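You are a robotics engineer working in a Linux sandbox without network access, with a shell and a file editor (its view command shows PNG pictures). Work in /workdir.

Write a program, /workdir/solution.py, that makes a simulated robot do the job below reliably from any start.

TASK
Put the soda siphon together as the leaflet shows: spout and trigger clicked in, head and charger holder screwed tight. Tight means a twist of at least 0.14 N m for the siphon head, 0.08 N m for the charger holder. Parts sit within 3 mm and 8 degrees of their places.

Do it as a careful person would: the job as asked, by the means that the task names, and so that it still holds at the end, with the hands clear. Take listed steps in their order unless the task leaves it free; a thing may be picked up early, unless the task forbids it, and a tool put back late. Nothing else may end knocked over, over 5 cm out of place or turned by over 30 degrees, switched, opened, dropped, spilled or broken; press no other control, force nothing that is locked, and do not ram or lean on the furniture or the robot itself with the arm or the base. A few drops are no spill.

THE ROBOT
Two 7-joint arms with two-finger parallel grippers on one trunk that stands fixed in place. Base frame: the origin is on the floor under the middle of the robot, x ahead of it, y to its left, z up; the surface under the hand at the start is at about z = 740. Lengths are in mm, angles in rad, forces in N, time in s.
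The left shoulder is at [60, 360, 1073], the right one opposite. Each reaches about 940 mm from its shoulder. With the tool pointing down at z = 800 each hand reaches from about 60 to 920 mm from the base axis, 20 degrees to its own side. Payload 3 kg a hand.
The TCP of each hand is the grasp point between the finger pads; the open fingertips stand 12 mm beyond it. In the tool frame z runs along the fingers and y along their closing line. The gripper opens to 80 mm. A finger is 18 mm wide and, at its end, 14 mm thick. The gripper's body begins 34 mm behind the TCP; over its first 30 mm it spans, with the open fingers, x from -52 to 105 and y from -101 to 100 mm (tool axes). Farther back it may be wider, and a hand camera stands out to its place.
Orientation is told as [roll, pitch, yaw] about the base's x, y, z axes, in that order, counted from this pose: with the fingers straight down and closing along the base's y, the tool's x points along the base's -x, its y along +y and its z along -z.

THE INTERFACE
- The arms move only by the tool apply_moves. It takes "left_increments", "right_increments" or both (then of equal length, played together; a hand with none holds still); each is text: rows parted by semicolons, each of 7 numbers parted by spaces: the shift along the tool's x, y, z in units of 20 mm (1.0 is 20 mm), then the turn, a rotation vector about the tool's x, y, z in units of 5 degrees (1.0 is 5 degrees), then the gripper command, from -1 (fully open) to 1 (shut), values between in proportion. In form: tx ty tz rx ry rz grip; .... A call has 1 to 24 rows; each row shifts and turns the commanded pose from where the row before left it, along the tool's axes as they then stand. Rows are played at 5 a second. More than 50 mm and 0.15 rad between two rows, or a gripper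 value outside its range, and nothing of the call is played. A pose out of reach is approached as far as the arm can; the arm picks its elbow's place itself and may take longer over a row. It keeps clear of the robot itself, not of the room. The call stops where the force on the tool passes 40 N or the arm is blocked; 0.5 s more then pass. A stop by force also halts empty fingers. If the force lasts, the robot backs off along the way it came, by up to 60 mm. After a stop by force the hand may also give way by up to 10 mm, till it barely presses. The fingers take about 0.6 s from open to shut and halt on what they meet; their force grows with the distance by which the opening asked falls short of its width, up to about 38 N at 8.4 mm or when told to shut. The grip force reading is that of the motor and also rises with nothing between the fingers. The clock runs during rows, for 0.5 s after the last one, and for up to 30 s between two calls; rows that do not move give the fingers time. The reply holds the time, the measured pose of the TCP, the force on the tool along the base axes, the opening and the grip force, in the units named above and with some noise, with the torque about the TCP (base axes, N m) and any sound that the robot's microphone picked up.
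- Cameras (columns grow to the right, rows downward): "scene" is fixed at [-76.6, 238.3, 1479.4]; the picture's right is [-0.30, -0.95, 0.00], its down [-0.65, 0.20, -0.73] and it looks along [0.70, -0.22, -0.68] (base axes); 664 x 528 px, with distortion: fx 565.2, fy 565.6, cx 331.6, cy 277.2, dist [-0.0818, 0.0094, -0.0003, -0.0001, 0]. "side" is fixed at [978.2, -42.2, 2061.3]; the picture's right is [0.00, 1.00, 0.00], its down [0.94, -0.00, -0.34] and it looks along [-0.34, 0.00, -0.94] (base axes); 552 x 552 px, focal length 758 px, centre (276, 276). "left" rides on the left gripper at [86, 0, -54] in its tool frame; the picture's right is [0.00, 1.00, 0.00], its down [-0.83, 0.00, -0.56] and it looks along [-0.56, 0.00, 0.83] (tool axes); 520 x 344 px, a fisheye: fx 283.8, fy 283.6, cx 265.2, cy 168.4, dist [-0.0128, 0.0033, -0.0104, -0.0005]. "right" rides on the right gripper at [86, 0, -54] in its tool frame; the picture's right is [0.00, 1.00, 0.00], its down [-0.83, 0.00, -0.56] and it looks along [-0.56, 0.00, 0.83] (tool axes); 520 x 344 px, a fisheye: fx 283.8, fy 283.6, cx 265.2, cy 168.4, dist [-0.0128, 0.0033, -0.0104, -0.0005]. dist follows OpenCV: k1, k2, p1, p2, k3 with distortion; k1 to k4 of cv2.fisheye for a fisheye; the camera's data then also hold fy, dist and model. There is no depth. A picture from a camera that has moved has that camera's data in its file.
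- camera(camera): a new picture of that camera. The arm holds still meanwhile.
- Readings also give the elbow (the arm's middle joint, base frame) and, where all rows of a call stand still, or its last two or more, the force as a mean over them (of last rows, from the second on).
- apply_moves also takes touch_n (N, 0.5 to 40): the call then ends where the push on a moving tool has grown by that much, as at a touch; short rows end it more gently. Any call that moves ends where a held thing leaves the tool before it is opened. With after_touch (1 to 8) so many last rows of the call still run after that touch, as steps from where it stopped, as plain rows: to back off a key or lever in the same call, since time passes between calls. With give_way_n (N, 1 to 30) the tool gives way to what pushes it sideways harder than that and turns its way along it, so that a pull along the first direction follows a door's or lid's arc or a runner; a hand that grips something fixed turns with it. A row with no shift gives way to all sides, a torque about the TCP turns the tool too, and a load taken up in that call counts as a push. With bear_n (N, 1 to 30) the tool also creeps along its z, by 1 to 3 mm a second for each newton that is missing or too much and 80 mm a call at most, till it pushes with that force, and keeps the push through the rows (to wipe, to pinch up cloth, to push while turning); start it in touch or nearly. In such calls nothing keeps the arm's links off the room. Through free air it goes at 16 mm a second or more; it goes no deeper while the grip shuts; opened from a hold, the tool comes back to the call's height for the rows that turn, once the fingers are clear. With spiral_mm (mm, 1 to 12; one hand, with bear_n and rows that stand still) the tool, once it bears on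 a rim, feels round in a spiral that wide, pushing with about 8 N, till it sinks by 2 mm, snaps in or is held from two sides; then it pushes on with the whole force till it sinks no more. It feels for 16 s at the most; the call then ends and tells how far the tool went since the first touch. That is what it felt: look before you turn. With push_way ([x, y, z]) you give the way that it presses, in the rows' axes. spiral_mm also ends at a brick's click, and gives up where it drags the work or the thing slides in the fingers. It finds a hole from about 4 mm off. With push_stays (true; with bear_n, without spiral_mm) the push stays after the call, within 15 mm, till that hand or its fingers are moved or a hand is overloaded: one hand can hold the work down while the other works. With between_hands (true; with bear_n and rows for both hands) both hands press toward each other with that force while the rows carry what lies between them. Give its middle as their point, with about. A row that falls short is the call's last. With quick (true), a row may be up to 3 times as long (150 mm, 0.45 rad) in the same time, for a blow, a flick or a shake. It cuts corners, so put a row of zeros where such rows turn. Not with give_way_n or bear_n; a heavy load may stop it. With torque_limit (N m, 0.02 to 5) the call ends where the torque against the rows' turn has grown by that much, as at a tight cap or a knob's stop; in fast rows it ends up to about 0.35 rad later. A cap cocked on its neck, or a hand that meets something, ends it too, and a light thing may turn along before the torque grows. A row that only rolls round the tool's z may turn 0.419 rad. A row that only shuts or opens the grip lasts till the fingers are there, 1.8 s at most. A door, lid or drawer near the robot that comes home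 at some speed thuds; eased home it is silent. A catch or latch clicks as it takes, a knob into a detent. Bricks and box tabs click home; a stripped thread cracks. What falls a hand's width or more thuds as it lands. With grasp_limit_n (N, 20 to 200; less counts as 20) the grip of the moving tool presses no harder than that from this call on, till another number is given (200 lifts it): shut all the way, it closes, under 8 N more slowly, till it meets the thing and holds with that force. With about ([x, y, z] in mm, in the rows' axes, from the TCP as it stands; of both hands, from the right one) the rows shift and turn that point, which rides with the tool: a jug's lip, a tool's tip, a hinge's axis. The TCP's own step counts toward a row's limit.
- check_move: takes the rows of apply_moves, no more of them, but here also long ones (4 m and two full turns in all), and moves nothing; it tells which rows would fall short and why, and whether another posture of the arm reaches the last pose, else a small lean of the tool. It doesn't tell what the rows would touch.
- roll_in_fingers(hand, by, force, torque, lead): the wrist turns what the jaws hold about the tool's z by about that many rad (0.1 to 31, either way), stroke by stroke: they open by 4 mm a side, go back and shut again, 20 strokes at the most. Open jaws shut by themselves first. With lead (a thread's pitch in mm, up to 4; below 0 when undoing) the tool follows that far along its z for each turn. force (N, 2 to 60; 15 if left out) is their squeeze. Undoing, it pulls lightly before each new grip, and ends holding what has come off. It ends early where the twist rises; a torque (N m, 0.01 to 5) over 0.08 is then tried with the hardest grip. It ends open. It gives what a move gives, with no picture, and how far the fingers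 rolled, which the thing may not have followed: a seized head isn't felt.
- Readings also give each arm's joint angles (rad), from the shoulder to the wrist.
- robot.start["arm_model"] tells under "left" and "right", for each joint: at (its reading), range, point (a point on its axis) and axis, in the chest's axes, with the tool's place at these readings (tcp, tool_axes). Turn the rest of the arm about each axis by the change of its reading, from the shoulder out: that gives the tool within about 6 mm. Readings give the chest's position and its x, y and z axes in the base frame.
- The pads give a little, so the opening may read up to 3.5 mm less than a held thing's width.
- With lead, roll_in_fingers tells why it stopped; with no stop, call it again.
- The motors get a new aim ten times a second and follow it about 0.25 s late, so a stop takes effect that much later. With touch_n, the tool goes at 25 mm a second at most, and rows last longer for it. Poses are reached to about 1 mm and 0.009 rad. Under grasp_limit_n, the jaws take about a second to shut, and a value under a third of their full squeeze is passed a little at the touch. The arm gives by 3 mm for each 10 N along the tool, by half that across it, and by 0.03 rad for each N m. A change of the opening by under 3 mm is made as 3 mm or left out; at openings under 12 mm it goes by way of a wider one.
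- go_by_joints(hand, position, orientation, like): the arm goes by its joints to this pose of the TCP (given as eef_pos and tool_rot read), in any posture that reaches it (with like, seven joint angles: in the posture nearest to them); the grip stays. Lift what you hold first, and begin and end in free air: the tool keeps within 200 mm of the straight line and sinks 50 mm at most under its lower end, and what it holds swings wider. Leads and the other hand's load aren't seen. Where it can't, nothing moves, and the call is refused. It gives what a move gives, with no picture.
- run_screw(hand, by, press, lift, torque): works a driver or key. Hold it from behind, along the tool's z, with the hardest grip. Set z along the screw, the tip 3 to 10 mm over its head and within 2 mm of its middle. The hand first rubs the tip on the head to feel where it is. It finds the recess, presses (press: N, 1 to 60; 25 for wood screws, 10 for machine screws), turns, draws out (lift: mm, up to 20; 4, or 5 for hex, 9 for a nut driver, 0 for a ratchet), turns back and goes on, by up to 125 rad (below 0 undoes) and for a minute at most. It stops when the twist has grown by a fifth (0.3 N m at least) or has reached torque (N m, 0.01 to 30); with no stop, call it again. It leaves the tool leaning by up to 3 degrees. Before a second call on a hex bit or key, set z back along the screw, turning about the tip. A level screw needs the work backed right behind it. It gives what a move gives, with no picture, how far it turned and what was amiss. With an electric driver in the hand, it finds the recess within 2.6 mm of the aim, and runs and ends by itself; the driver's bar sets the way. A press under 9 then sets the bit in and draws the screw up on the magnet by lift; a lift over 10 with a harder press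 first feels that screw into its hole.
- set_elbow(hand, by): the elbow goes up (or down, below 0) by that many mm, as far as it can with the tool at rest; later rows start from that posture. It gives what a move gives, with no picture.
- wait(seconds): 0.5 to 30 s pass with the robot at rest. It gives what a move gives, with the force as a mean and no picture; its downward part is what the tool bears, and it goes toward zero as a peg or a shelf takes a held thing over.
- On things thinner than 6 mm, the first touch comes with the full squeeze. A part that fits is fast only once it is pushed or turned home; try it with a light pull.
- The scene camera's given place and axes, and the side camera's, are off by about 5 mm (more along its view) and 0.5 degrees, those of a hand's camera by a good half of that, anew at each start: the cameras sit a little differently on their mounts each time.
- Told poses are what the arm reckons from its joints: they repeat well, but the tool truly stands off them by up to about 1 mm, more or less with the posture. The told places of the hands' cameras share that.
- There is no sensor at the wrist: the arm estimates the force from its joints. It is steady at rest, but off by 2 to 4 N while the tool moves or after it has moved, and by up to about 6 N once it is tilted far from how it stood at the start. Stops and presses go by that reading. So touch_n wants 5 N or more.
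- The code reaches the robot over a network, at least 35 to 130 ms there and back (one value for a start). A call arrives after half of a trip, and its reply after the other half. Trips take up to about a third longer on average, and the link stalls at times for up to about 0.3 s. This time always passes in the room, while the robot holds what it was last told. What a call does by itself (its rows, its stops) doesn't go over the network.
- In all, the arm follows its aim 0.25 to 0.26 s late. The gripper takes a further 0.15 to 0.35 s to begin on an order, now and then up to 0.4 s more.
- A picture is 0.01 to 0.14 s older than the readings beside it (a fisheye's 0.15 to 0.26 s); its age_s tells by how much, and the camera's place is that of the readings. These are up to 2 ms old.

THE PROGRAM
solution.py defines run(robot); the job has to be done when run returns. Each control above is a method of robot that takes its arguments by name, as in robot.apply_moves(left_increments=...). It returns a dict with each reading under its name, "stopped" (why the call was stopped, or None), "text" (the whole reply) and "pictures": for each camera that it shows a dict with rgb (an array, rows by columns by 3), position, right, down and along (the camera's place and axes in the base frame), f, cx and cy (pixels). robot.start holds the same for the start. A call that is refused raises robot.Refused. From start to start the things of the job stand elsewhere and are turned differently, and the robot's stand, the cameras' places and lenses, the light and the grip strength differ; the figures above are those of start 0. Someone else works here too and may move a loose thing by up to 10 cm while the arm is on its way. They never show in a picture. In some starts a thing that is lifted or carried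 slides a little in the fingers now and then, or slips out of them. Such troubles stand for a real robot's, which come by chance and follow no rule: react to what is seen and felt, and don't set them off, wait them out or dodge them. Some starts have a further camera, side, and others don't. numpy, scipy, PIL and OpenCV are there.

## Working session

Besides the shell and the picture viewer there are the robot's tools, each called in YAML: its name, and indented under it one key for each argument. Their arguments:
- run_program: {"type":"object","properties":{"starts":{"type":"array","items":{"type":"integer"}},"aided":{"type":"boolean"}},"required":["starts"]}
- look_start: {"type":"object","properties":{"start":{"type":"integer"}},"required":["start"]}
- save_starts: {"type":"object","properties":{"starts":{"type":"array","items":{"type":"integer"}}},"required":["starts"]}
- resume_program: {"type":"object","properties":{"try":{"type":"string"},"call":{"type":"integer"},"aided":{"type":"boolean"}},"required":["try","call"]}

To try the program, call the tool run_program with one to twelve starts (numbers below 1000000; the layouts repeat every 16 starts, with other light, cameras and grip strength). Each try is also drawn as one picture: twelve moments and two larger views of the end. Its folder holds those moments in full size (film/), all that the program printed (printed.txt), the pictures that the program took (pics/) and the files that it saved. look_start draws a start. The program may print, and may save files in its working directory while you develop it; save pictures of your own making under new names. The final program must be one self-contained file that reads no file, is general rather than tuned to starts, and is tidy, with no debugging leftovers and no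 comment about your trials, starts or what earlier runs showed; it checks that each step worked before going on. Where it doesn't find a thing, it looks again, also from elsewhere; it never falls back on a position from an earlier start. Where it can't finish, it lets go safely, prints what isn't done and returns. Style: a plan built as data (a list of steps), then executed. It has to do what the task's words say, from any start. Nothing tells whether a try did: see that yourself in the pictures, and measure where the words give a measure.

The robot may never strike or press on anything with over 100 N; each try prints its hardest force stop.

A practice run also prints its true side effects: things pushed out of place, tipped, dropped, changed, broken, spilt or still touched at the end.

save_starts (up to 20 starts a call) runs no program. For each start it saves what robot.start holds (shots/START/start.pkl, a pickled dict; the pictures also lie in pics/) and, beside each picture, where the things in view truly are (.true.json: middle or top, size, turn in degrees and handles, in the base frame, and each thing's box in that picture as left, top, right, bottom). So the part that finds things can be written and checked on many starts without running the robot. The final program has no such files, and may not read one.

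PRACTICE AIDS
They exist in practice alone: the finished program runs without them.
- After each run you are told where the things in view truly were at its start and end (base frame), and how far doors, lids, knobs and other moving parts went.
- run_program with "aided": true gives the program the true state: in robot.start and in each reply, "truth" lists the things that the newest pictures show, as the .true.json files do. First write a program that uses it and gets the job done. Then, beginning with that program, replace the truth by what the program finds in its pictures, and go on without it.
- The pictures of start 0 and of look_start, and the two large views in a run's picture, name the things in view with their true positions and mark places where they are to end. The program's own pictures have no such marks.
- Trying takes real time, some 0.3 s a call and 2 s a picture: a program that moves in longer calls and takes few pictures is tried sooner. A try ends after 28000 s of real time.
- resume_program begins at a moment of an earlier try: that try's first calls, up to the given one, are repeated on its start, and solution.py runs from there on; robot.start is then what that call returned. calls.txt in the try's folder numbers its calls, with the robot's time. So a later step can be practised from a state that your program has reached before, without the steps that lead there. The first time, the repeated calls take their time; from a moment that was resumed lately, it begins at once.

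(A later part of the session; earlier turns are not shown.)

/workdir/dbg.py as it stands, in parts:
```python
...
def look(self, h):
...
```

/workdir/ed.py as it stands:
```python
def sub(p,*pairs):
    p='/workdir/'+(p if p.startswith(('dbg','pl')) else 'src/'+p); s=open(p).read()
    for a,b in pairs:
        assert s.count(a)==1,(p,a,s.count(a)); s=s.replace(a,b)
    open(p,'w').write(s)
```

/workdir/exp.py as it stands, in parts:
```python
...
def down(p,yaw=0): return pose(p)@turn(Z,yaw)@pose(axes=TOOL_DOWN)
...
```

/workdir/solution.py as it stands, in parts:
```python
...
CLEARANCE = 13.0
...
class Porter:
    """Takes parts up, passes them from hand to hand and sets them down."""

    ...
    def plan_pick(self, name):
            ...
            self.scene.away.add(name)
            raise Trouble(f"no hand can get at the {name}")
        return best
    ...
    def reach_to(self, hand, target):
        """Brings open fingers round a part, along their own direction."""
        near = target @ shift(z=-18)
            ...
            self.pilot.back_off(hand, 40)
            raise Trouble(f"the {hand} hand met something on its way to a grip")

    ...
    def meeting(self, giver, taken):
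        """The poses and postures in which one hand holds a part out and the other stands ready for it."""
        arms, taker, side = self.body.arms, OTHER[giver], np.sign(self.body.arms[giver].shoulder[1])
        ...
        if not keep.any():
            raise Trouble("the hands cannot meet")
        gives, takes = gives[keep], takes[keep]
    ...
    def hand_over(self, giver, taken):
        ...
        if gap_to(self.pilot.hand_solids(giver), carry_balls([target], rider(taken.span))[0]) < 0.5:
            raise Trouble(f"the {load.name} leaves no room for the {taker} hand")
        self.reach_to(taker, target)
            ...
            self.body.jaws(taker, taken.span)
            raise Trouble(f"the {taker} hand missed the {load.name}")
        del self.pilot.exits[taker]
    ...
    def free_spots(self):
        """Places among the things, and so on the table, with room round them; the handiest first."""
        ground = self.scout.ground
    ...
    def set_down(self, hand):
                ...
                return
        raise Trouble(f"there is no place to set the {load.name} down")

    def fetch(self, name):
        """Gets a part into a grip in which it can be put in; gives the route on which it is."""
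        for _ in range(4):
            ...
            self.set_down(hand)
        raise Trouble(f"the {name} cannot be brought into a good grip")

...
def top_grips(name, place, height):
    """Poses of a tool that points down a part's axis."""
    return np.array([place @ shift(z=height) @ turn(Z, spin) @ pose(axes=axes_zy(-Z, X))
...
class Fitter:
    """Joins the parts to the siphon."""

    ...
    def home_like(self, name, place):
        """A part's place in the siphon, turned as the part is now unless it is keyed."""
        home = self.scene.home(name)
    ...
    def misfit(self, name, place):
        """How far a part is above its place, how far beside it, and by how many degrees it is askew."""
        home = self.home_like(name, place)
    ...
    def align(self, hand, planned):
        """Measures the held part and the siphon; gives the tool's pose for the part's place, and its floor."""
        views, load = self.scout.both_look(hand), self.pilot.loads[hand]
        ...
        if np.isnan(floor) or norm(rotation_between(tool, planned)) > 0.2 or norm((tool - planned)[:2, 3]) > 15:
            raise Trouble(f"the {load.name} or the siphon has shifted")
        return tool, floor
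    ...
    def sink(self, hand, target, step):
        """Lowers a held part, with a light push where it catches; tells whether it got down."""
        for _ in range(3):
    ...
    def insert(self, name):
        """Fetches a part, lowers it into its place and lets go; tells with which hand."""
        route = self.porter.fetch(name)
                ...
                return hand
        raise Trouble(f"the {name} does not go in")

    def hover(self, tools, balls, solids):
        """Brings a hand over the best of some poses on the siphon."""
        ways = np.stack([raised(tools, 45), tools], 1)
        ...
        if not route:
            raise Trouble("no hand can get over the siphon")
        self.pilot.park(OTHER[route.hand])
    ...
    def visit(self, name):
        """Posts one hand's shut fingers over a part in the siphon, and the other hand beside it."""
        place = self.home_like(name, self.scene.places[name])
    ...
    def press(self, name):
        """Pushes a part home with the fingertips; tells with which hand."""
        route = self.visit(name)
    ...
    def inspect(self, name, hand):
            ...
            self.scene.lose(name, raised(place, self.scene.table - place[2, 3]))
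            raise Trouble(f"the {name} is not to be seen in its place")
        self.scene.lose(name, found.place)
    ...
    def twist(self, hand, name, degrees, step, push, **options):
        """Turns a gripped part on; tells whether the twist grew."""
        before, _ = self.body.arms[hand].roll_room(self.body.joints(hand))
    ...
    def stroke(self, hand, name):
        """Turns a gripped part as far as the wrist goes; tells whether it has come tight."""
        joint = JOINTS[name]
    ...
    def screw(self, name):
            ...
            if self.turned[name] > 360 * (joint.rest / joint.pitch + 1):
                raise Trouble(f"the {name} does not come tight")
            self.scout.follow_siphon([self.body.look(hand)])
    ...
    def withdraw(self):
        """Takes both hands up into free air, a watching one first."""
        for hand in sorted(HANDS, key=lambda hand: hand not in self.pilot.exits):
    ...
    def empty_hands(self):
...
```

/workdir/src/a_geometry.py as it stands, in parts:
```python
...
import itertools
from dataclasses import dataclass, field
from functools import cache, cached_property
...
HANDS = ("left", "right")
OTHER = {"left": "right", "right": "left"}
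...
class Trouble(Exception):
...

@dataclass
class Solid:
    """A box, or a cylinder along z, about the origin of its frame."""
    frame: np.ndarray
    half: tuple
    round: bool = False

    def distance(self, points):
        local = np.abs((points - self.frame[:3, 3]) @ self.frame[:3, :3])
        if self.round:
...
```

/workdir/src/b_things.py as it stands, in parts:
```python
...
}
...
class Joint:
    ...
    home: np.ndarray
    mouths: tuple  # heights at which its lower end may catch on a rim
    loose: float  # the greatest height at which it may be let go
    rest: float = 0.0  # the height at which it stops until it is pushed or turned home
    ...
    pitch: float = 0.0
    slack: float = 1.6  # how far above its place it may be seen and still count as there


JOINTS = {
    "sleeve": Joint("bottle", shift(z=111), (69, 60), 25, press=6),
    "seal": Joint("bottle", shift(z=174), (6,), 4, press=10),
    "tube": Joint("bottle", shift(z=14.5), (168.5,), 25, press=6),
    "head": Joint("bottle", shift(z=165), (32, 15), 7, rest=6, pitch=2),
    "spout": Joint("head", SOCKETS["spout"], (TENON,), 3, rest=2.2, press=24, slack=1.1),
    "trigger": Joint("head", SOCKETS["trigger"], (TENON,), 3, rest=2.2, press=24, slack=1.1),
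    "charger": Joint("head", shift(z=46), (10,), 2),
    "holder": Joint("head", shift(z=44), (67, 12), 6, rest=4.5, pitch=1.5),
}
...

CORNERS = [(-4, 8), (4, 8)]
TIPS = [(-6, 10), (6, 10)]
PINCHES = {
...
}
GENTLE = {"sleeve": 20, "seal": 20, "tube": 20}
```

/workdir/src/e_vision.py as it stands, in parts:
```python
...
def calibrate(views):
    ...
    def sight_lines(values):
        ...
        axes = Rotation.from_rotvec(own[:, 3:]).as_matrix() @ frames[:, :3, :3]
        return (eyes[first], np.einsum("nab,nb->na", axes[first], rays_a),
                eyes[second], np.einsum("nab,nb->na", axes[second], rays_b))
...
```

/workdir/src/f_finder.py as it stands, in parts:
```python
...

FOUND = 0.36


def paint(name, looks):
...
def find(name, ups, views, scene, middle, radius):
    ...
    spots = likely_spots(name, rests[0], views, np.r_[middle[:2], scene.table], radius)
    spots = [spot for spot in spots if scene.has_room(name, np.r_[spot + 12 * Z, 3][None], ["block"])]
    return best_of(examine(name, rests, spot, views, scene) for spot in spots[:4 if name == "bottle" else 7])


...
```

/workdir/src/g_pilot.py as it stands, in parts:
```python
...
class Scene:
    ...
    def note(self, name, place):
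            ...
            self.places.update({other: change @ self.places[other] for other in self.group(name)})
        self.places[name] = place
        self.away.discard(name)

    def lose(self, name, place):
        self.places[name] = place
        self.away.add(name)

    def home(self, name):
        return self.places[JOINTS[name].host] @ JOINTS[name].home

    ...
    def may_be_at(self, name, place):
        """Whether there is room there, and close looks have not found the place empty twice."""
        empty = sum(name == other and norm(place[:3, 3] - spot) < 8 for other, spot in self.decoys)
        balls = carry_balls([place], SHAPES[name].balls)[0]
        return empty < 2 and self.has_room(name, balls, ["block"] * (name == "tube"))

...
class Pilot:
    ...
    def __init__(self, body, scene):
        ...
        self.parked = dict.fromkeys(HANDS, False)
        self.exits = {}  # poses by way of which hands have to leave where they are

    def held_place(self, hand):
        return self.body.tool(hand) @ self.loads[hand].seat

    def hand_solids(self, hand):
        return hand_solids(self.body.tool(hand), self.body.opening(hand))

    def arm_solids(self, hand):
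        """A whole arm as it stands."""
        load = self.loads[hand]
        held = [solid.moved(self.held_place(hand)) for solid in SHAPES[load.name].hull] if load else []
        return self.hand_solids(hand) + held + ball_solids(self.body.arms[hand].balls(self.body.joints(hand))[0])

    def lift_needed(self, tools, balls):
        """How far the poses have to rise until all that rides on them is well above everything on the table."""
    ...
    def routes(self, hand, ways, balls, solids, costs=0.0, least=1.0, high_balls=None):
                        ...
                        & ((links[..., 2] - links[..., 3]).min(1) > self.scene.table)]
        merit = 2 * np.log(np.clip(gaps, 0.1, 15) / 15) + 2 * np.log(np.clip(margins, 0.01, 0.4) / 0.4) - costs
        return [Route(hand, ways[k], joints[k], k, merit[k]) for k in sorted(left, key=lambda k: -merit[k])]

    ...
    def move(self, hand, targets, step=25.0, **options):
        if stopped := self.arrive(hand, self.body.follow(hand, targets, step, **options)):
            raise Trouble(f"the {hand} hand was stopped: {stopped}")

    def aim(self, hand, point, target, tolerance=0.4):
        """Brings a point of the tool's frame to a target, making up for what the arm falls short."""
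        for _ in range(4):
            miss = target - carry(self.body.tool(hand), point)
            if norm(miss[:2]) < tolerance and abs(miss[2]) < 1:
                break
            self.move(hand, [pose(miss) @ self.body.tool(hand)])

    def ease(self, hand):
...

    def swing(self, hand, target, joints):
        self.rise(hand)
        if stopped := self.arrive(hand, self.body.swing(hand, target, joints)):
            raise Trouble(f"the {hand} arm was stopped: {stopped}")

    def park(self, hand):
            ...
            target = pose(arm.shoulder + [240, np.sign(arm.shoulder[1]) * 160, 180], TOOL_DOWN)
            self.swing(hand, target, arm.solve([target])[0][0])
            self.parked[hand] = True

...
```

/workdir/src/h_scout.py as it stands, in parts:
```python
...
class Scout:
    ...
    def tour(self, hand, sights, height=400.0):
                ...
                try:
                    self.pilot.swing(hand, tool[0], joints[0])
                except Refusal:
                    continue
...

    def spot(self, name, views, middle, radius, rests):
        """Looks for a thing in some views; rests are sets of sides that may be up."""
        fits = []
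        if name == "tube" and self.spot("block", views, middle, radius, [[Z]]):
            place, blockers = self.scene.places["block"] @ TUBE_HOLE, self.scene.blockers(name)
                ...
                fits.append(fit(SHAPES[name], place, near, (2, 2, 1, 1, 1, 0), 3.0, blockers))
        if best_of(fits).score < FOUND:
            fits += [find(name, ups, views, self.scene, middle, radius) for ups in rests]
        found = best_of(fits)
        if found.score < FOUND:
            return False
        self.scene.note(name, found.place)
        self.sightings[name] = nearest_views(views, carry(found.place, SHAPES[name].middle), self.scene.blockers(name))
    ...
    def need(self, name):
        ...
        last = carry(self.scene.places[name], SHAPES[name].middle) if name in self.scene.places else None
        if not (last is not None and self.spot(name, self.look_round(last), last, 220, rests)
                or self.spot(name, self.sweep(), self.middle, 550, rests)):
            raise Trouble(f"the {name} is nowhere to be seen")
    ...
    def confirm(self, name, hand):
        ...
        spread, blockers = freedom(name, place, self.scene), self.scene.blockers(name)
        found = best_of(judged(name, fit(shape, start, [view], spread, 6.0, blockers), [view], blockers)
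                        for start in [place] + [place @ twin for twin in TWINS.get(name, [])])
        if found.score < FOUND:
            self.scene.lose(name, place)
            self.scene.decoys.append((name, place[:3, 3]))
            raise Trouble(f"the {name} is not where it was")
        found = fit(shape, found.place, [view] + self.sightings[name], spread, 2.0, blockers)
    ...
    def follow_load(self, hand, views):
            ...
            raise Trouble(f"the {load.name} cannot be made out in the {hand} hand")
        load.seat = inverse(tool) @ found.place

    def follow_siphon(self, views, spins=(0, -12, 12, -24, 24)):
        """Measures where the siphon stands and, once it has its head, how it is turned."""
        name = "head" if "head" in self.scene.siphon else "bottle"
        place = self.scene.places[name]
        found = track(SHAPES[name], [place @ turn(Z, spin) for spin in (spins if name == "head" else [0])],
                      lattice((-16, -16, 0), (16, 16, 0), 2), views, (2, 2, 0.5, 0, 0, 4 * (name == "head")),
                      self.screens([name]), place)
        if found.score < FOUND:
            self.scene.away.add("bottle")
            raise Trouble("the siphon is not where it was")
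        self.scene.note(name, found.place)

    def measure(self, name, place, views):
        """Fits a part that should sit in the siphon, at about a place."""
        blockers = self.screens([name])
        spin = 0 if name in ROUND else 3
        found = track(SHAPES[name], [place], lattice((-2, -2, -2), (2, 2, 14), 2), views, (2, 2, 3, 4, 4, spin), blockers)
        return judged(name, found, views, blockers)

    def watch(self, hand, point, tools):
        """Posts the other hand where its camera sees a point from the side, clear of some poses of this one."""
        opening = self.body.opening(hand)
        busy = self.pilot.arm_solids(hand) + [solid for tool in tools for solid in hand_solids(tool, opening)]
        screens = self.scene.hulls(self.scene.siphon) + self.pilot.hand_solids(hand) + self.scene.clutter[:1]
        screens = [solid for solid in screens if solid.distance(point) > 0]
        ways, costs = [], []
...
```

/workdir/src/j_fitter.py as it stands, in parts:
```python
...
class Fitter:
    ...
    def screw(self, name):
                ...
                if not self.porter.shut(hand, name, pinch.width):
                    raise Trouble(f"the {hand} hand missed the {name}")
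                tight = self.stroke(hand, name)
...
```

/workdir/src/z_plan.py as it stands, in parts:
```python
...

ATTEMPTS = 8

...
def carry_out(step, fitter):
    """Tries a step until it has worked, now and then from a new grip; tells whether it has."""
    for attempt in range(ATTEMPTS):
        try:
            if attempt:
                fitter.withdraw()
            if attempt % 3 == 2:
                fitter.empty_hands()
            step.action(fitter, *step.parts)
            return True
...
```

```bash
cd /workdir && rm -rf src_v2 && cp -r src src_v2 && python3 - <<'EOF'
from ed import sub
sub('b_things.py',
('''    mouths: tuple  # heights at which its lower end may catch on a rim
''','''    clear: float  # the height at which its lower end is level with the siphon's top
    rim: float  # the height at which its lower end meets the narrow way in
'''),
('''    slack: float = 1.6  # how far above its place it may be seen and still count as there
''',''),
('''shift(z=111), (69, 60), 25,''','''shift(z=111), 69, 60, 25,'''),
('''shift(z=174), (6,), 4,''','''shift(z=174), 6, 6, 7,'''),
('''(168.5,), 25,''','''168.5, 168.5, 25,'''),
('''(32, 15), 7,''','''32, 15, 7,'''),
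('''SOCKETS["spout"], (TENON,), 3, rest=2.2, press=24, slack=1.1)''','''SOCKETS["spout"], TENON, TENON, 3, rest=2.2, press=26)'''),
('''SOCKETS["trigger"], (TENON,), 3, rest=2.2, press=24, slack=1.1)''','''SOCKETS["trigger"], TENON, TENON, 3, rest=2.2, press=26)'''),
('''(10,), 2)''','''10, 10, 2)'''),
('''(67, 12), 6,''','''67, 12, 6,'''),
('''CORNERS = [(-4, 8), (4, 8)]
''','''CLEARANCE = 13.0  # how much wider than a part the fingers open
CORNERS = [(-4, 8), (4, 8)]
'''),
('''GENTLE = {"sleeve": 20, "seal": 20, "tube": 20}
''','''GENTLE = {"sleeve": 20, "seal": 20, "tube": 20}


@dataclass(frozen=True)
class Grip:
    """A pose of the tool in a part's frame. Grips of one kind differ by a turn about a round part's axis."""
    pose: np.ndarray
    width: float
    kind: int = -1
    cost: float = 0.0
    final: bool = False  # the part can be put in with it
    firm: bool = True  # the part stays as it lay when the fingers shut

    @property
    def span(self):
        return self.width + CLEARANCE


@dataclass
class Load:
    """A part in a hand."""
    name: str
    grip: Grip

    @property
    def seat(self):
        """The part's pose in the tool's frame."""
        return inverse(self.grip.pose)
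'''))
sub('a_geometry.py',('from dataclasses import dataclass, field','from dataclasses import dataclass, field, replace'))
sub('f_finder.py',
('''FOUND = 0.36
''','''FOUND = 0.36
ROBOT_FRONT = 150.0
'''),
('''    spots = [spot for spot in spots if scene.has_room(name, np.r_[spot + 12 * Z, 3][None], ["block"])]
''','''    spots = [spot for spot in spots
             if spot[0] > ROBOT_FRONT and scene.has_room(name, np.r_[spot + 12 * Z, 3][None], ["block"])]
'''))
sub('g_pilot.py',
('''@dataclass
class Load:
    """A part in a hand, its pose in the tool's frame and its width between the fingers."""
    name: str
    seat: np.ndarray
    width: float


''',''),
('''        self.places[name] = place
        self.away.discard(name)
''','''        self.places[name] = place
        self.away.discard(name)

    def join(self, name, place):
        self.note(name, place)
        self.siphon.append(name)
'''),
('''        self.exits = {}  # poses by way of which hands have to leave where they are
''','''        self.exits = {}  # poses by way of which hands have to leave where they are
        self.mishaps = []  # hands and their poses where something went wrong

    def holder(self):
        """The hand that holds a part, if any does."""
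        return next((hand for hand, load in self.loads.items() if load), None)

    def dread(self, hand, tools):
        """A cost for each pose, by how often something went wrong at about that pose."""
        costs = np.zeros(tools.shape[:-2])
        for place in (place for other, place in self.mishaps if other == hand):
            alike = np.einsum("...ab,ab->...", tools[..., :3, :3], place[:3, :3]) > 2.8
            costs += 4 * (alike & (norm(tools[..., :3, 3] - place[:3, 3]) < 30))
        return costs
'''),
('''        merit = 2 * np.log(np.clip(gaps, 0.1, 15) / 15) + 2 * np.log(np.clip(margins, 0.01, 0.4) / 0.4) - costs
''','''        merit = (2 * np.log(np.clip(gaps, 0.1, 15) / 15) + 2 * np.log(np.clip(margins, 0.01, 0.4) / 0.4)
                 - self.dread(hand, ways).max(1) - costs)
'''),
('''    def aim(self, hand, point, target, tolerance=0.4):
        """Brings a point of the tool's frame to a target, making up for what the arm falls short."""
        for _ in range(4):
            miss = target - carry(self.body.tool(hand), point)
            if norm(miss[:2]) < tolerance and abs(miss[2]) < 1:
                break
            self.move(hand, [pose(miss) @ self.body.tool(hand)])
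''','''    def aim(self, hand, point, target):
        """Brings a point of the tool's frame to a target, making up for what the arm falls short."""
        for _ in range(3):
            miss = target - carry(self.body.tool(hand), point)
            if norm(miss[:2]) < 0.6 and abs(miss[2]) < 1:
                break
            self.move(hand, [pose(miss - unit(miss) * min(norm(miss) / 2, 0.5)) @ self.body.tool(hand)])
'''),
('''    def swing(self, hand, target, joints):
        self.rise(hand)
        if stopped := self.arrive(hand, self.body.swing(hand, target, joints)):
            raise Trouble(f"the {hand} arm was stopped: {stopped}")
''','''    def swing(self, hand, target, joints, splits=1):
        """Goes through free air to a pose in a posture; in two halves, if the whole way is refused."""
        self.rise(hand)
        try:
            stopped = self.body.swing(hand, target, joints)
        except Refusal:
            if not splits:
                self.mishaps.append((hand, target))
                raise
            arm, halfway = self.body.arms[hand], (self.body.joints(hand) + joints) / 2
            tools = arm.tools(halfway)
            tools = arm.within_reach(raised(tools, self.lift_needed(tools, rider(WIDEST, self.loads[hand]))))
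            self.swing(hand, tools[0], arm.solve(tools, halfway)[0][0], splits - 1)
            self.swing(hand, target, joints, splits - 1)
            return
        if self.arrive(hand, stopped):
            raise Trouble(f"the {hand} arm was stopped: {stopped}")
'''),
('''            self.swing(hand, target, arm.solve([target])[0][0])
''','''            self.swing(hand, target, arm.solve([target])[0][0], 2)
'''))
sub('h_scout.py',
('''                    self.pilot.swing(hand, tool[0], joints[0])
''','''                    self.pilot.swing(hand, tool[0], joints[0], 0)
'''),
('''    def spot(self, name, views, middle, radius, rests):
        """Looks for a thing in some views; rests are sets of sides that may be up."""
        fits = []
''','''    def spot(self, name, views, middle, radius, rests, dropped=False):
        """Looks for a thing in some views; rests are sets of sides that may be up."""
        fits = []
'''),
('''        if best_of(fits).score < FOUND:
            fits += [find(name, ups, views, self.scene, middle, radius) for ups in rests]
        found = best_of(fits)
''','''        if best_of(fits).score < FOUND:
            fits += [find(name, ups, views, self.scene, middle, radius) for ups in rests]
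        if dropped and (near := nearest_views(views, self.scene.home(name)[:3, 3], [])):
            fits.append(judged(name, self.measure(name, self.scene.home(name), near), near, self.screens([name])))
        found = best_of(fits)
'''),
('''        if not (last is not None and self.spot(name, self.look_round(last), last, 220, rests)
''','''        dropped = last is not None and name in JOINTS and norm((last - self.scene.home(name)[:3, 3])[:2]) < 100
        if not (last is not None and self.spot(name, self.look_round(last), last, 220, rests, dropped)
'''),
('''        found = best_of(judged(name, fit(shape, start, [view], spread, 6.0, blockers), [view], blockers)
                        for start in [place] + [place @ twin for twin in TWINS.get(name, [])])
        if found.score < FOUND:
            self.scene.lose(name, place)
            self.scene.decoys.append((name, place[:3, 3]))
''','''        found = best_of(fit(shape, start, [view], spread, 6.0, blockers)
                        for start in [place] + [place @ twin for twin in TWINS.get(name, [])])
        if found.score < FOUND:
            self.scene.doubt(name)
'''),
('''        load.seat = inverse(tool) @ found.place
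''','''        load.grip = replace(load.grip, pose=inverse(found.place) @ tool)
'''),
('''    def follow_siphon(self, views, spins=(0, -12, 12, -24, 24)):
        """Measures where the siphon stands and, once it has its head, how it is turned."""
        name = "head" if "head" in self.scene.siphon else "bottle"
        place = self.scene.places[name]
        found = track(SHAPES[name], [place @ turn(Z, spin) for spin in (spins if name == "head" else [0])],
                      lattice((-16, -16, 0), (16, 16, 0), 2), views, (2, 2, 0.5, 0, 0, 4 * (name == "head")),
                      self.screens([name]), place)
        if found.score < FOUND:
            self.scene.away.add("bottle")
            raise Trouble("the siphon is not where it was")
        self.scene.note(name, found.place)

    def measure(self, name, place, views):
        """Fits a part that should sit in the siphon, at about a place."""
        blockers = self.screens([name])
        spin = 0 if name in ROUND else 3
        found = track(SHAPES[name], [place], lattice((-2, -2, -2), (2, 2, 14), 2), views, (2, 2, 3, 4, 4, spin), blockers)
        return judged(name, found, views, blockers)
''','''    def follow_siphon(self, views, spins=(0, -12, 12, -24, 24)):
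        """Measures where the siphon stands and, once it has its head, how it is turned."""
        if "head" in self.scene.siphon:
            name, spread = "head", (2, 2, 0.5, 0, 0, 4)
            spins = [*spins, 180] if self.scene.siphon[-1] == "head" else spins
        else:
            name, spread, spins = "bottle", (2, 2, 0, 0, 0, 0), [0]
        place = self.scene.places[name]
        found = track(SHAPES[name], [place @ turn(Z, spin) for spin in spins], lattice((-16, -16, 0), (16, 16, 0), 2),
                      views, spread, self.screens([name]), place)
        if found.score < FOUND:
            self.scene.away.add("bottle")
            raise Trouble("the siphon is not where it was")
        self.scene.note(name, found.place)
        self.scene.places["bottle"][2, 3] = self.scene.table

    def measure(self, name, place, views):
        """Fits a part that should sit in the siphon at about a place, but may stand high or lean."""
        shape, blockers = SHAPES[name], self.screens([name])
        starts = [place] + [place @ turn(heading(way), 18) for way in range(0, 360, 45)]
        found = track(shape, starts, lattice((-6, -6, -2), (6, 6, 14), 2), views, (2, 2, 3, 4, 4, 3 * (name not in ROUND)),
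                      blockers)
        looks_like_its_seat = name == "seal"
        return judged(name, found, views, blockers) if looks_like_its_seat else found
'''))
sub('g_pilot.py',
('''    def home(self, name):
''','''    def doubt(self, name):
        """Notes that a thing may not be where it was taken to be."""
        self.away.add(name)
        self.decoys.append((name, self.places[name][:3, 3]))

    def home(self, name):
'''),
('''"""Whether there is room there, and close looks have not found the place empty twice."""
        empty = sum(''','''"""Whether there is room there, and the place has not been doubted twice."""
        doubts = sum('''),
('return empty < 2 and','return doubts < 2 and'))
EOF
cat > src/i_porter.py <<'EOF'


# ---------------------------------------------------------------- grips, and getting a part into the right one

HOVER = 65.0
HANDOVER_COST, DETOUR_COST = 6.0, 22.0


@cache
def usual_grips(name):
    """All grips at the part's pinches with which a hand fits round it."""
    found, kinds = [], itertools.count()
    for pinch in PINCHES[name]:
        balls = np.vstack([HAND_BALLS, finger_balls(pinch.width + 2),
                           finger_balls(pinch.width + CLEARANCE) - [0, 0, 20, 0]])
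        sides = (1,) if name in ROUND else (1, -1)
        for (rank, (x, z)), side, tilt in itertools.product(enumerate(pinch.pads), sides, range(-180, 180, 15)):
            axes = axes_zy(X if pinch.line[2] else -Z, side * pinch.line)
            frame = pose(pinch.point, axes) @ turn(Y, tilt) @ shift(-x, 0, -z)
            if gap_to(SHAPES[name].hull, carry_balls([frame], balls))[0] > 0:
                kind, final = next(kinds), abs(tilt) <= pinch.lean
                found += [Grip(turn(Z, spin) @ frame, pinch.width, kind, 0.5 * rank + final * abs(tilt) / 20, final)
                          for spin in (range(0, 360, 15) if name in ROUND else [0])]
    return found


def squeeze(balls, tool):
    """Where between the fingers some balls would be held and how wide they are there, if they would be held well."""
    (x, y, z), radius = carry(inverse(tool), balls[:, :3]).T, balls[:, 3]
    caught = (np.abs(x) < 9 + radius) & (z < FINGERTIP + radius)
    contacts = []
    for side in (-1, 1):
        reach = np.where(caught, side * y + radius, -np.inf)
        touching = (reach > reach.max() - 0.7) & (np.abs(x) < 7) & (np.abs(z) < 10)
        if not touching.any():
            return None
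        contacts.append((x[touching].mean(), side * reach.max(), z[touching].mean()))
    dx, width, dz = np.diff(contacts, axis=0)[0]
    return (np.mean(contacts, 0)[1], width) if np.hypot(dx, dz) < 2 + 0.35 * width else None


def makeshift_grips(name, place, count=40000):
    """Grips at random spots, good only for moving a part that no usual grip gets at."""
    random, balls = np.random.default_rng(0), carry_balls([place], SHAPES[name].balls)[0]
    tools = np.tile(np.eye(4), (count, 1, 1))
    angles = random.uniform((0, -50, -8), (360, 50, 8), (count, 3))
    tools[:, :3, :3] = TOOL_DOWN @ Rotation.from_euler("ZYX", angles, degrees=True).as_matrix()
    pads = random.uniform((-6, 0, 3), (6, 0, 10), (count, 3))
    tools[:, :3, 3] = random.choice(balls[:, :3], count) - np.einsum("nab,nb->na", tools[:, :3, :3], pads)
    lowest = tools[:, 2, 3] + FINGERTIP * tools[:, 2, 2] - 8 * np.abs(tools[:, 2, 0]) - 20 * np.abs(tools[:, 2, 1])
    found = []
    for tool in tools[lowest > (balls[:, 2] - balls[:, 3]).min()]:
        if len(found) < 3000 and (held := squeeze(balls, tool)) and held[1] < WIDEST - CLEARANCE - 4:
            grip = Grip(inverse(place) @ tool @ shift(y=held[0]), 4 * np.ceil(held[1] / 4), -1, 3.0, firm=False)
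            if gap_to(SHAPES[name].hull, carry_balls([grip.pose], rider(grip.span)))[0] > 1:
                found.append(grip)
    return found


@dataclass
class Pick:
    """A way to take a part up, rated together with all that has to follow."""
    route: Route = None
    grip: Grip = None
    merit: float = -np.inf


class Prospects:
    """Rates the grips on one part by how well it can be put in from them, as things stand."""

    def __init__(self, pilot, name):
        self.pilot, self.scene, self.name = pilot, pilot.scene, name
        self.ways, self.merits = {}, {}

    def floors(self, tools, width):
        """For tools that hold the part at its place: how far above it the fingers or the part itself stop."""
        joint, solids = JOINTS[self.name], self.scene.hulls(self.scene.siphon)
        fingers = carry_balls(tools, np.vstack([finger_balls(width), finger_balls(width + CLEARANCE)]))
        floors = np.full(len(tools), np.nan)
        for height in np.arange(joint.rest, joint.loose + 0.1, 0.5):
            left = np.flatnonzero(np.isnan(floors))
            floors[left[gap_to(solids, fingers[left] + [0, 0, height, 0]) > 0.45]] = height
        return floors

    def way_in(self, hand, grip):
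        """The best route on which a hand can put the part in with a grip."""
        name, home = self.name, self.scene.home(self.name)
        homes = np.array([home @ turn(Z, spin) for spin in ([0] if name in SOCKETS else range(0, 360, 15))])
        floors = self.floors(homes @ grip.pose, grip.width)
        if not (usable := np.isfinite(floors)).any():
            return None
        tools, floors = homes[usable] @ grip.pose, floors[usable]
        # The head's sockets are to lie across the way to the farther shoulder, within both arms' reach.
        farther = max((home[:3, 3] - arm.shoulder for arm in self.pilot.body.arms.values()), key=norm)
        costs = 4 * np.abs(homes[usable, :3, 0] @ unit(farther)) * (name == "head") * (norm(farther) > 650)
        ways = np.stack([raised(tools, JOINTS[name].clear + 22), raised(tools, floors)], 1)
        return best_route(self.pilot.routes(hand, ways, rider(grip.span), self.scene.solids([name]), costs, 0.4,
                                            rider(grip.span, Load(name, grip))))

    def worth(self, hand, grip):
        if (hand, grip.kind) not in self.ways:
            self.ways[hand, grip.kind] = self.way_in(hand, grip) if grip.final else None
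        return route.merit if (route := self.ways[hand, grip.kind]) else -np.inf

    def takeover(self, giver, given, least):
        """The best grip with which the other hand can take the part over, if its merit is more than the least."""
        choice = [grip for grip in usual_grips(self.name) if grip.final]
        balls = rider(choice[0].span)
        solids = hand_solids(given.pose, given.width) + hand_solids(given.pose, given.span)[len(HAND_BODY):]
        gaps = gap_to(solids, carry_balls([grip.pose for grip in choice], np.vstack([balls, balls - [0, 0, 30, 0]])))
        bounds = [(2 * np.log(min(gap, 6) / 6) - grip.cost - HANDOVER_COST, grip)
                  for grip, gap in zip(choice, gaps) if gap > 2]
        taken = None
        for bound, grip in sorted(bounds, key=lambda pair: -pair[0]):
            if bound > least and (merit := bound + self.worth(OTHER[giver], grip)) > least:
                taken, least = grip, merit
        return taken, least

    def sequel(self, hand, grip):
        """What best follows a grip: the other hand's grip if it is to take over, and the merit."""
        merit = max(self.worth(hand, grip), -DETOUR_COST)
        return self.takeover(hand, grip, merit) if grip.firm and merit < -HANDOVER_COST else (None, merit)

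    def ways_to(self, hand, place, grips):
        """Routes to the part at a place, each with its grip."""
        grips = [grip for grip in grips if (up := place[2, :3] @ grip.pose[:3, :3])[2] < -0.6 and abs(up[1]) < 0.45]
        for width in {grip.width for grip in grips}:
            choice = [grip for grip in grips if grip.width == width]
            tools = place @ np.array([grip.pose for grip in choice])
            costs = np.degrees(np.arccos(np.minimum(-tools[:, 2, 2], 1))) / 20 + 8 * np.abs(tools[:, 2, 1])
            for route in self.pilot.routes(hand, np.stack([tools @ shift(z=-HOVER), tools], 1), rider(width + CLEARANCE),
                                           self.scene.solids([self.name]), costs + [grip.cost for grip in choice], 0.5):
                yield route, choice[route.index]

    def best_pick(self, place, grips):
        best = Pick()
        options = [option for hand in HANDS for option in self.ways_to(hand, place, grips)]
        for route, grip in sorted(options, key=lambda option: -option[0].merit):
            if route.merit > best.merit:
                if (route.hand, grip.kind) not in self.merits:
                    self.merits[route.hand, grip.kind] = self.sequel(route.hand, grip)[1]
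                pick = Pick(route, grip, route.merit + self.merits[route.hand, grip.kind])
                best = pick if pick.merit > best.merit else best
        return best


class Porter:
    """Takes parts up, passes them from hand to hand and sets them down."""

    def __init__(self, scout):
        self.scout, self.pilot, self.body, self.scene = scout, scout.pilot, scout.body, scout.scene

    def plan_pick(self, prospects):
        name, place = prospects.name, self.scene.places[prospects.name]
        pick = prospects.best_pick(place, usual_grips(name))
        if pick.merit < -DETOUR_COST - 3:
            pick = max(pick, prospects.best_pick(place, makeshift_grips(name, place)), key=lambda pick: pick.merit)
        if not pick.route:
            self.scene.doubt(name)
            raise Trouble(f"no hand can get at the {name}")
        return pick

    def shut(self, hand, name, grip):
        """Shuts the fingers; tells whether they have met something of the grip's width."""
        self.body.jaws(hand, 0, grasp_limit_n=GENTLE.get(name, 200))
        return max(2, grip.firm * (grip.width - 4.5)) < self.body.opening(hand) < grip.width + 3

    def reach_to(self, hand, target):
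        """Brings open fingers round a part, along their own direction."""
        near = target @ shift(z=-18)
        met = self.pilot.feel(hand, [near], 10, 10)
        if not met:
            self.pilot.aim(hand, (0, 0, 0), near[:3, 3])
            met = self.pilot.feel(hand, [target], 3, 7)
        if met and norm(self.body.tool(hand)[:3, 3] - target[:3, 3]) > 2.5:
            self.pilot.back_off(hand, 40)
            raise Trouble(f"the {hand} hand met something on its way to a grip")

    def take(self, name, pick):
        hand, grip = pick.route.hand, pick.grip
        self.pilot.park(OTHER[hand])
        self.body.asked[hand] = grip.span
        self.pilot.enter(pick.route)
        target = self.scout.confirm(name, hand) @ grip.pose
        self.reach_to(hand, target)
        if not self.shut(hand, name, grip):
            self.body.jaws(hand, grip.span + 6)
            self.pilot.back_off(hand)
            raise Trouble(f"the {hand} hand missed the {name}")
        self.pilot.loads[hand] = Load(name, grip)
        self.scene.away.add(name)
        self.pilot.move(hand, [raised(target, 45)], 10)

    def let_go(self, hand):
        load, place = self.pilot.loads[hand], self.pilot.held_place(hand)
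        self.pilot.loads[hand] = None
        self.scene.lose(load.name, place)
        self.body.jaws(hand, self.body.opening(hand) + CLEARANCE + 2)
        self.pilot.back_off(hand)

    def meeting(self, giver, taken):
        """The poses and postures in which one hand holds a part out and the other stands ready for it."""
        arms, taker, side = self.body.arms, OTHER[giver], np.sign(self.body.arms[giver].shoulder[1])
        spot = (470, np.clip(self.scout.ground[:, 1].mean(), -120, 200), self.scene.table + 450)
        parts = np.tile(pose(spot), (3000, 1, 1))
        parts[:, :3, :3] = Rotation.random(len(parts), np.random.default_rng(1)).as_matrix()
        gives, takes = parts @ self.pilot.loads[giver].grip.pose, parts @ taken.pose
        keep = ((side * gives[:, 1, 2] < -0.3) & (side * takes[:, 1, 2] > 0.3)
                & (np.maximum(gives[:, 2, 2], takes[:, 2, 2]) < 0.2))
        if not keep.any():
            raise Trouble("the hands cannot meet")
        gives, takes = gives[keep], takes[keep]
        readies = takes @ shift(z=-130)
        (give_joints, ok_a), (ready_joints, ok_b) = arms[giver].solve(gives), arms[taker].solve(readies)
        take_joints, ok_c = arms[taker].solve(takes, ready_joints)
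        margins = np.min([arms[giver].margin(give_joints), arms[taker].margin(ready_joints),
                          arms[taker].margin(take_joints)], 0)
        merit = (np.minimum(margins, 0.5) - 0.3 * np.abs(gives[:, 2, 2] - takes[:, 2, 2])
                 - 0.2 * (np.abs(gives[:, 0, 2]) + np.abs(takes[:, 0, 2]))
                 - self.pilot.dread(giver, gives) - self.pilot.dread(taker, readies))
        for k in sorted(np.flatnonzero(ok_a & ok_b & ok_c & (margins > 0.15)), key=lambda k: -merit[k]):
            giving, taking = arms[giver].balls(give_joints[k])[0], arms[taker].balls(take_joints[k])[0]
            if gap_to(ball_solids(giving), taking) > 20 and gap_to(self.scene.solids(), np.vstack([giving, taking])) > 20:
                return gives[k], give_joints[k], readies[k], ready_joints[k]
        raise Trouble("the hands cannot meet")

    def hand_over(self, giver, taken):
        taker, load = OTHER[giver], self.pilot.loads[giver]
        give, give_joints, ready, ready_joints = self.meeting(giver, taken)
        self.pilot.park(taker)
        self.pilot.swing(giver, give, give_joints)
        self.pilot.swing(taker, ready, ready_joints)
        self.pilot.exits[taker] = ready
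        self.body.asked[taker] = taken.span
        self.pilot.move(taker, [ready @ shift(z=130 - HOVER)])
        self.scout.follow_load(giver, self.scout.both_look(giver))
        target = self.pilot.held_place(giver) @ taken.pose
        if gap_to(self.pilot.hand_solids(giver), carry_balls([target], rider(taken.span))[0]) < 0.5:
            raise Trouble(f"the {load.name} leaves no room for the {taker} hand")
        self.reach_to(taker, target)
        if not self.shut(taker, load.name, taken):
            self.body.jaws(taker, taken.span)
            raise Trouble(f"the {taker} hand missed the {load.name}")
        del self.pilot.exits[taker]
        self.pilot.loads.update({taker: Load(load.name, taken), giver: None})
        self.body.jaws(giver, load.grip.span)
        self.pilot.back_off(giver, 110)
        self.pilot.park(giver)

    def free_spots(self):
        """Places among the things, and so on the table, with room round them; the handiest first."""
        ground = self.scout.ground
        spots = lattice(ground.min(0), ground.max(0), 12)
        sides = ConvexHull(ground).equations
        spots = spots[(spots @ sides[:, :2].T + sides[:, 2]).max(1) < 0]
        spots = np.column_stack([spots, np.full(len(spots), self.scene.table)])
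        low, high = (np.min([solid.distance(spots + height * Z) for solid in self.scene.solids()], 0)
                     for height in (5, 110))
        reach = np.max([norm((spots - arm.shoulder)[:, :2]) for arm in self.body.arms.values()], 0)
        merit = np.minimum(low, 70) + 0.5 * np.minimum(high, 130) - 0.25 * np.maximum(reach - 720, 0)
        chosen = []
        for k in np.argsort(-merit):
            if low[k] > 25 and all(norm(spots[k] - other) > 40 for other in chosen):
                chosen.append(spots[k])
        return chosen

    @staticmethod
    def stance(load, balls):
        """The tool's pose that stands a part on the plane z = 0, in the rest that suits its grip best."""
        stances = []
        for rank, ups in enumerate((USUAL_RESTS[load.name], FALLEN_RESTS[load.name], [Z])):
            for up, spin in itertools.product(ups, range(0, 360, 15) if load.name in ROUND else [0]):
                tool = SHAPES[load.name].resting(up) @ turn(Z, spin) @ load.grip.pose
                lift = 1 - (balls[:, :3] @ tool[2, :3] - balls[:, 3]).min() - tool[2, 3]
                cost = 4 * rank + lift + tool[2, 2] + 100 * max(tool[2, 2] + 0.6, 0)
                stances.append((cost, raised(tool, lift)))
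        return min(stances, key=lambda stance: stance[0])[1]

    def plan_drop(self, hand):
        """A route to a free place at which the hand's part can be taken up well again."""
        load = self.pilot.loads[hand]
        prospects, balls = Prospects(self.pilot, load.name), rider(load.grip.span + 2, load)
        stance, options = self.stance(load, balls), []
        for spot in self.free_spots()[:8]:
            tools = np.array([pose(spot) @ turn(Z, yaw) @ stance for yaw in range(0, 360, 30)])
            for route in self.pilot.routes(hand, np.stack([raised(tools, 30), tools], 1), balls, self.scene.solids(),
                                           least=4)[:6]:
                pick = prospects.best_pick(route.poses[-1] @ load.seat, usual_grips(load.name))
                options.append(replace(route, merit=route.merit + max(pick.merit, -50)))
                if options[-1].merit > -HANDOVER_COST - 4 - 0.25 * len(options):
                    return best_route(options)
        if not options:
            raise Trouble(f"there is no place to set the {load.name} down")
        return best_route(options)

    def set_down(self, hand):
        route = self.plan_drop(hand)
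        self.pilot.park(OTHER[hand])
        self.pilot.enter(route)
        self.pilot.feel(hand, [raised(route.poses[-1], -2)], 3, 6)
        self.let_go(hand)

    def fetch(self, name):
        """Gets a part into a grip in which it can be put in; gives the route on which it is."""
        for _ in range(9):
            prospects, hand = Prospects(self.pilot, name), self.pilot.holder()
            if not hand:
                self.scout.need(name)
                self.take(name, self.plan_pick(prospects))
                continue
            grip = self.pilot.loads[hand].grip
            taken, merit = prospects.sequel(hand, grip)
            if taken:
                self.hand_over(hand, taken)
            elif merit > -DETOUR_COST:
                return prospects.ways[hand, grip.kind]
            else:
                self.set_down(hand)
        raise Trouble(f"the {name} cannot be brought into a good grip")
EOF
```

```text
(no output)
```

```bash
cd /workdir && python3 - <<'EOF'
from ed import sub
sub('i_porter.py',
('''    def sequel(self, hand, grip):
        """What best follows a grip: the other hand's grip if it is to take over, and the merit."""
        merit = max(self.worth(hand, grip), -DETOUR_COST)
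''','''    def sequel(self, hand, grip, least=-np.inf):
        """What best follows a grip: the other hand's grip if it is to take over, and the merit."""
        merit = max(self.worth(hand, grip), least)
'''),
('self.sequel(route.hand, grip)[1]','self.sequel(route.hand, grip, -DETOUR_COST)[1]'),
('elif merit > -DETOUR_COST:','elif np.isfinite(merit):'))
EOF
cat > src/j_fitter.py <<'EOF'


# ---------------------------------------------------------------- putting parts in, and screwing them tight

FEELERS = [np.zeros(3)] * 2 + [0.9 * heading(way) for way in (0, 180, 90, 270)]
SNAP_PUSHES = (8, 12, 16, 22, 28)
RUNNING_PUSH, TIGHTENING_PUSH = 15, 26  # the push keeps the bottle from turning along
STOP_TWIST = 0.25
LAST_DEGREES = 60.0
MOST_OFF, MOST_ASKEW = 2.5, 7.0


def top_grips(name, place, height):
    """Poses of a tool that points down a part's axis."""
    return np.array([place @ shift(z=height) @ turn(Z, spin) @ pose(axes=axes_zy(-Z, X))
                     for spin in range(0, 360, 20 if name in ROUND else 180)])


@dataclass
class Misfit:
    """How far a part is above its place, how far beside it, and by how many degrees it is askew."""
    above: float
    beside: float
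    askew: float

    def within(self, height):
        return self.above < height and self.beside < MOST_OFF and self.askew < MOST_ASKEW

    def __str__(self):
        return f"{self.above:.1f} mm high, {self.beside:.1f} mm aside and {self.askew:.0f} degrees askew"


class Fitter:
    """Joins the parts to the siphon."""

    def __init__(self, porter):
        self.porter, self.scout, self.pilot = porter, porter.scout, porter.pilot
        self.body, self.scene = porter.body, porter.scene
        self.turned = dict.fromkeys(JOINTS, 0.0)

    def survey(self):
        self.scout.survey()

    def home_like(self, name, place):
        """A part's place in the siphon, turned as the part is now unless it is keyed."""
        home = self.scene.home(name)
        return home if name in SOCKETS else home @ turn(Z, bearing((inverse(home) @ place)[:3, 0]))

    def misfit(self, name, place):
        home = self.home_like(name, place)
        off = carry(inverse(home), place[:3, 3])
        return Misfit(off[2], norm(off[:2]), np.degrees(norm(rotation_between(home, place))))

    def align(self, hand, planned):
        """Measures the held part and the siphon; gives the tool's pose for the part's place, and its floor."""
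        views, load = self.scout.both_look(hand), self.pilot.loads[hand]
        self.pilot.check_load(hand)
        self.scout.follow_load(hand, views)
        self.scout.follow_siphon(views)
        tool = self.home_like(load.name, self.pilot.held_place(hand)) @ load.grip.pose
        floor = Prospects(self.pilot, load.name).floors(tool[None], load.grip.width)[0]
        if np.isnan(floor) or norm(rotation_between(tool, planned)) > 0.2 or norm((tool - planned)[:2, 3]) > 15:
            raise Trouble(f"the {load.name} or the siphon has shifted")
        return tool, floor

    def push(self, hand, force, rows=4):
        down = self.body.tool(hand)[:3, :3].T @ -Z
        return self.pilot.arrive(hand, self.body.rest(hand, rows, bear_n=force, push_way=down.tolist()))

    def sink(self, hand, target, step):
        """Lowers a held part, with a light push where it catches; tells whether it got down."""
        for _ in range(2):
            met = self.pilot.feel(hand, [target], step, 5)
            if met and (self.body.tool(hand) - target)[2, 3] > 1.5:
                self.push(hand, 6, 3)
                self.pilot.ease(hand)
            if (self.body.tool(hand) - target)[2, 3] < 1.5:
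                return True
        return False

    def lower(self, hand, tool, floor):
        """Takes a held part past the rim in its way, down toward its floor; tells whether it got well in."""
        load = self.pilot.loads[hand]
        rim, tip = JOINTS[load.name].rim, carry(load.seat, SHAPES[load.name].points[:, 2].min() * Z)
        ready = raised(tool, max(rim, floor) + 2.5)
        self.pilot.move(hand, [ready], 3)
        self.pilot.aim(hand, tip, carry(ready, tip))
        if self.sink(hand, raised(tool, max(rim - 5, floor)), 1.5) and rim - 5 > floor:
            self.sink(hand, raised(tool, floor), 4)
        return (self.body.tool(hand) - tool)[2, 3] < np.clip(rim - 3, floor + 1.5, floor + 5)

    def clicked(self):
        return any("snap" in sound for sound in self.body.sounds)

    def snap(self, hand):
        for force in SNAP_PUSHES:
            if self.clicked() or self.push(hand, force):
                break
        self.pilot.ease(hand)

    def insert(self, name):
        """Fetches a part, lowers it into its place and lets go; tells with which hand."""
        route = self.porter.fetch(name)
        hand, joint = route.hand, JOINTS[name]
        self.pilot.park(OTHER[hand])
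        self.pilot.enter(route)
        self.scout.watch(hand, carry(self.scene.home(name), (joint.clear + 0.15 * SHAPES[name].size[2]) * Z), route.poses[1:])
        tool, floor = self.align(hand, route.poses[-1])
        self.pilot.move(hand, [raised(tool, joint.clear + 14), raised(tool, joint.clear + 7)], 6)
        if joint.rim < joint.clear and not self.sink(hand, raised(tool, joint.rim + 7), 4):
            raise Trouble(f"the {name} catches on its way down")
        self.body.sounds.clear()
        for feeler in FEELERS:
            tool, floor = self.align(hand, tool)
            if self.lower(hand, pose(feeler) @ tool, floor):
                if name in SOCKETS:
                    self.snap(hand)
                self.porter.let_go(hand)
                return hand
            self.pilot.move(hand, [raised(tool, joint.rim + 7)], 4)
        raise Trouble(f"the {name} does not go in")

    def hover(self, tools, balls, solids):
        """Brings a hand over the best of some poses on the siphon."""
        ways = np.stack([raised(tools, 45), tools], 1)
        route = best_route(route for hand in HANDS for route in self.pilot.routes(hand, ways, balls, solids))
        if not route:
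            raise Trouble("no hand can get over the siphon")
        self.pilot.park(OTHER[route.hand])
        self.pilot.enter(route)
        return route

    def visit(self, name):
        """Posts one hand's shut fingers over a part in the siphon, and the other hand beside it."""
        place = self.home_like(name, self.scene.places[name])
        top = TENON + 5 if name in SOCKETS else SHAPES[name].size[2]
        route = self.hover(top_grips(name, place, top + FINGERTIP + 14), rider(0), self.scene.solids([name]))
        self.body.jaws(route.hand, 0)
        self.scout.watch(route.hand, carry(place, top * Z), [route.poses[1], raised(route.poses[2], -14)])
        return route

    def press(self, name):
        """Pushes a part home with the fingertips; tells with which hand."""
        route = self.visit(name)
        self.pilot.feel(route.hand, [route.poses[2], raised(route.poses[2], -16)], 3, 5)
        self.push(route.hand, JOINTS[name].press, 6)
        self.pilot.move(route.hand, [route.poses[1]], 10)
        return route.hand

    def inspect(self, name, hand, height):
        """Measures a part that should sit in the siphon, at some height over its place."""
        views = self.scout.both_look(hand)
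        self.scout.follow_siphon(views)
        place = raised(self.home_like(name, self.scene.places[name]), height)
        found = self.scout.measure(name, place, views)
        if found.score < FOUND:
            self.scene.lose(name, raised(place, self.scene.table - place[2, 3]))
            raise Trouble(f"the {name} is not to be seen in its place")
        self.scene.lose(name, found.place)
        self.scout.sightings[name] = []
        return self.misfit(name, found.place)

    def lies_at_home(self, name):
        return name in self.scene.places and norm((self.scene.places[name] - self.scene.home(name))[:3, 3]) < 30

    def put_in(self, name):
        self.scout.need("bottle")
        joint, unsure = JOINTS[name], not self.scene.knows(name) and not self.pilot.holder()
        if unsure and not self.lies_at_home(name):
            self.scout.need(name)
        hand = self.visit(name).hand if unsure and self.lies_at_home(name) else self.insert(name)
        height = joint.rest if joint.pitch else 0
        for presses in range(3):
            misfit = self.inspect(name, hand, height)
            fast = name not in SOCKETS or self.clicked() or presses == 2
            if misfit.within(height + MOST_OFF) and fast:
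                self.scene.join(name, raised(self.home_like(name, self.scene.places[name]), height))
                return
            if not joint.press or misfit.beside > 6 or presses == 2:
                break
            hand = self.press(name)
        if name not in SOCKETS or not self.clicked():
            self.scene.away.discard(name)
        raise Trouble(f"the {name} sits {misfit}")

    def twist(self, hand, name, degrees, step, push):
        """Turns a gripped part on; tells whether the twist grew."""
        before = self.body.tool(hand)
        stopped = self.body.roll(hand, degrees, step, bear_n=push, torque_limit=STOP_TWIST)
        turned = np.degrees(rotation_between(before, self.body.tool(hand))[2])
        self.turned[name] += turned
        self.scene.places[name] = self.scene.places[name] @ turn(Z, -turned) @ shift(z=-JOINTS[name].pitch * turned / 360)
        if stopped and "torque" not in stopped:
            raise Trouble(f"the {hand} hand was stopped: {stopped}")
        return bool(stopped)

    def stroke(self, hand, name):
        """Turns a gripped part as far as the wrist goes; tells whether it has come tight."""
        joint, stops = JOINTS[name], 0
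        while (room := self.body.arms[hand].roll_room(self.body.joints(hand))[1] - 20) > 10:
            to_go = 360 * joint.rest / joint.pitch - self.turned[name]
            if stops:
                stiff = self.twist(hand, name, 20, 2, TIGHTENING_PUSH)
            elif to_go > LAST_DEGREES + 10:
                stiff = self.twist(hand, name, min(room, to_go - LAST_DEGREES, 165), 22.5, RUNNING_PUSH)
            else:
                stiff = self.twist(hand, name, min(room, 90), 4, TIGHTENING_PUSH)
            stops = stops + 1 if stiff else 0
            if stops >= (2 if to_go < 20 else 4):
                return True
        return False

    def screw(self, name):
        self.scout.need("bottle")
        joint, pinch = JOINTS[name], PINCHES[name][0]
        grip, height = Grip(np.eye(4), pinch.width), pinch.point[2] + 2
        swept = carry_balls([turn(Z, spin) for spin in range(0, 360, 30)], HAND_BALLS).reshape(-1, 4)
        hand = self.hover(top_grips(name, self.scene.places[name], height),
                          np.vstack([swept, finger_balls(grip.span + 3)]), self.scene.solids([name])).hand
        self.body.jaws(hand, grip.span + 3)
        tight = False
        while not tight:
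            if self.turned[name] > 360 * (joint.rest / joint.pitch + 1):
                raise Trouble(f"the {name} does not come tight")
            self.scout.follow_siphon([self.body.look(hand)])
            room = self.body.arms[hand].roll_room(self.body.joints(hand))[0]
            tools = top_grips(name, self.scene.places[name], height)
            backs = [bearing((inverse(tool) @ self.body.tool(hand))[:3, 0]) % 360 for tool in tools]
            self.body.roll(hand, -max(back - 360 * (back > room) for back in backs))
            self.porter.reach_to(hand, min(tools, key=lambda tool: norm(rotation_between(tool, self.body.tool(hand)))))
            try:
                if not self.porter.shut(hand, name, grip):
                    raise Trouble(f"the {hand} hand missed the {name}")
                tight = self.stroke(hand, name)
            finally:
                self.pilot.ease(hand)
                self.body.jaws(hand, grip.span + 3)
                self.pilot.back_off(hand, 45)
        self.scout.watch(hand, self.scene.places[name][:3, 3] + 15 * Z, [self.body.tool(hand)])
        views = self.scout.both_look(hand)
        self.scout.follow_siphon(views)
        misfit = self.misfit(name, self.scout.measure(name, self.scene.places[name], views).place)
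        if not misfit.within(MOST_OFF):
            raise Trouble(f"the {name} is stiff but sits {misfit}")

    def start_afresh(self):
        self.pilot.mishaps.clear()
        self.body.sounds.clear()

    def withdraw(self):
        """Takes both hands up into free air, a watching one first."""
        for hand in sorted(HANDS, key=lambda hand: hand not in self.pilot.exits):
            self.pilot.rise(hand)

    def recover(self, new_grip):
        """Gets the hands out of where something went wrong, and makes them shun those poses."""
        self.pilot.mishaps += [(hand, self.body.tool(hand)) for hand in HANDS]
        self.withdraw()
        if new_grip and (hand := self.pilot.holder()):
            self.porter.set_down(hand)

    def clear_away(self):
        self.withdraw()
        if hand := self.pilot.holder():
            self.porter.set_down(hand)
        for hand in HANDS:
            self.pilot.park(hand)
EOF
python3 - <<'EOF'
from ed import sub
sub('z_plan.py',('ATTEMPTS = 8','ATTEMPTS = 12'),
('''    for attempt in range(ATTEMPTS):
        try:
            if attempt:
                fitter.withdraw()
            if attempt % 3 == 2:
                fitter.empty_hands()
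''','''    fitter.start_afresh()
    for attempt in range(ATTEMPTS):
        try:
            if attempt:
                fitter.recover(new_grip=attempt % 3 == 0)
'''))
EOF
grep -n "load.width\|load.seat\|mouths\|\.slack\|porter.floors" src/*.py
```

```text
src/g_pilot.py:119:        balls.append(carry_balls([load.seat], SHAPES[load.name].balls)[0])
src/h_scout.py:140:        starts = [tool @ turn(Y, angle) @ load.seat for angle in sorted(range(-40, 41, 5), key=abs)]
src/i_porter.py:288:                pick = prospects.best_pick(route.poses[-1] @ load.seat, usual_grips(load.name))
src/j_fitter.py:84:        rim, tip = JOINTS[load.name].rim, carry(load.seat, SHAPES[load.name].points[:, 2].min() * Z)
```

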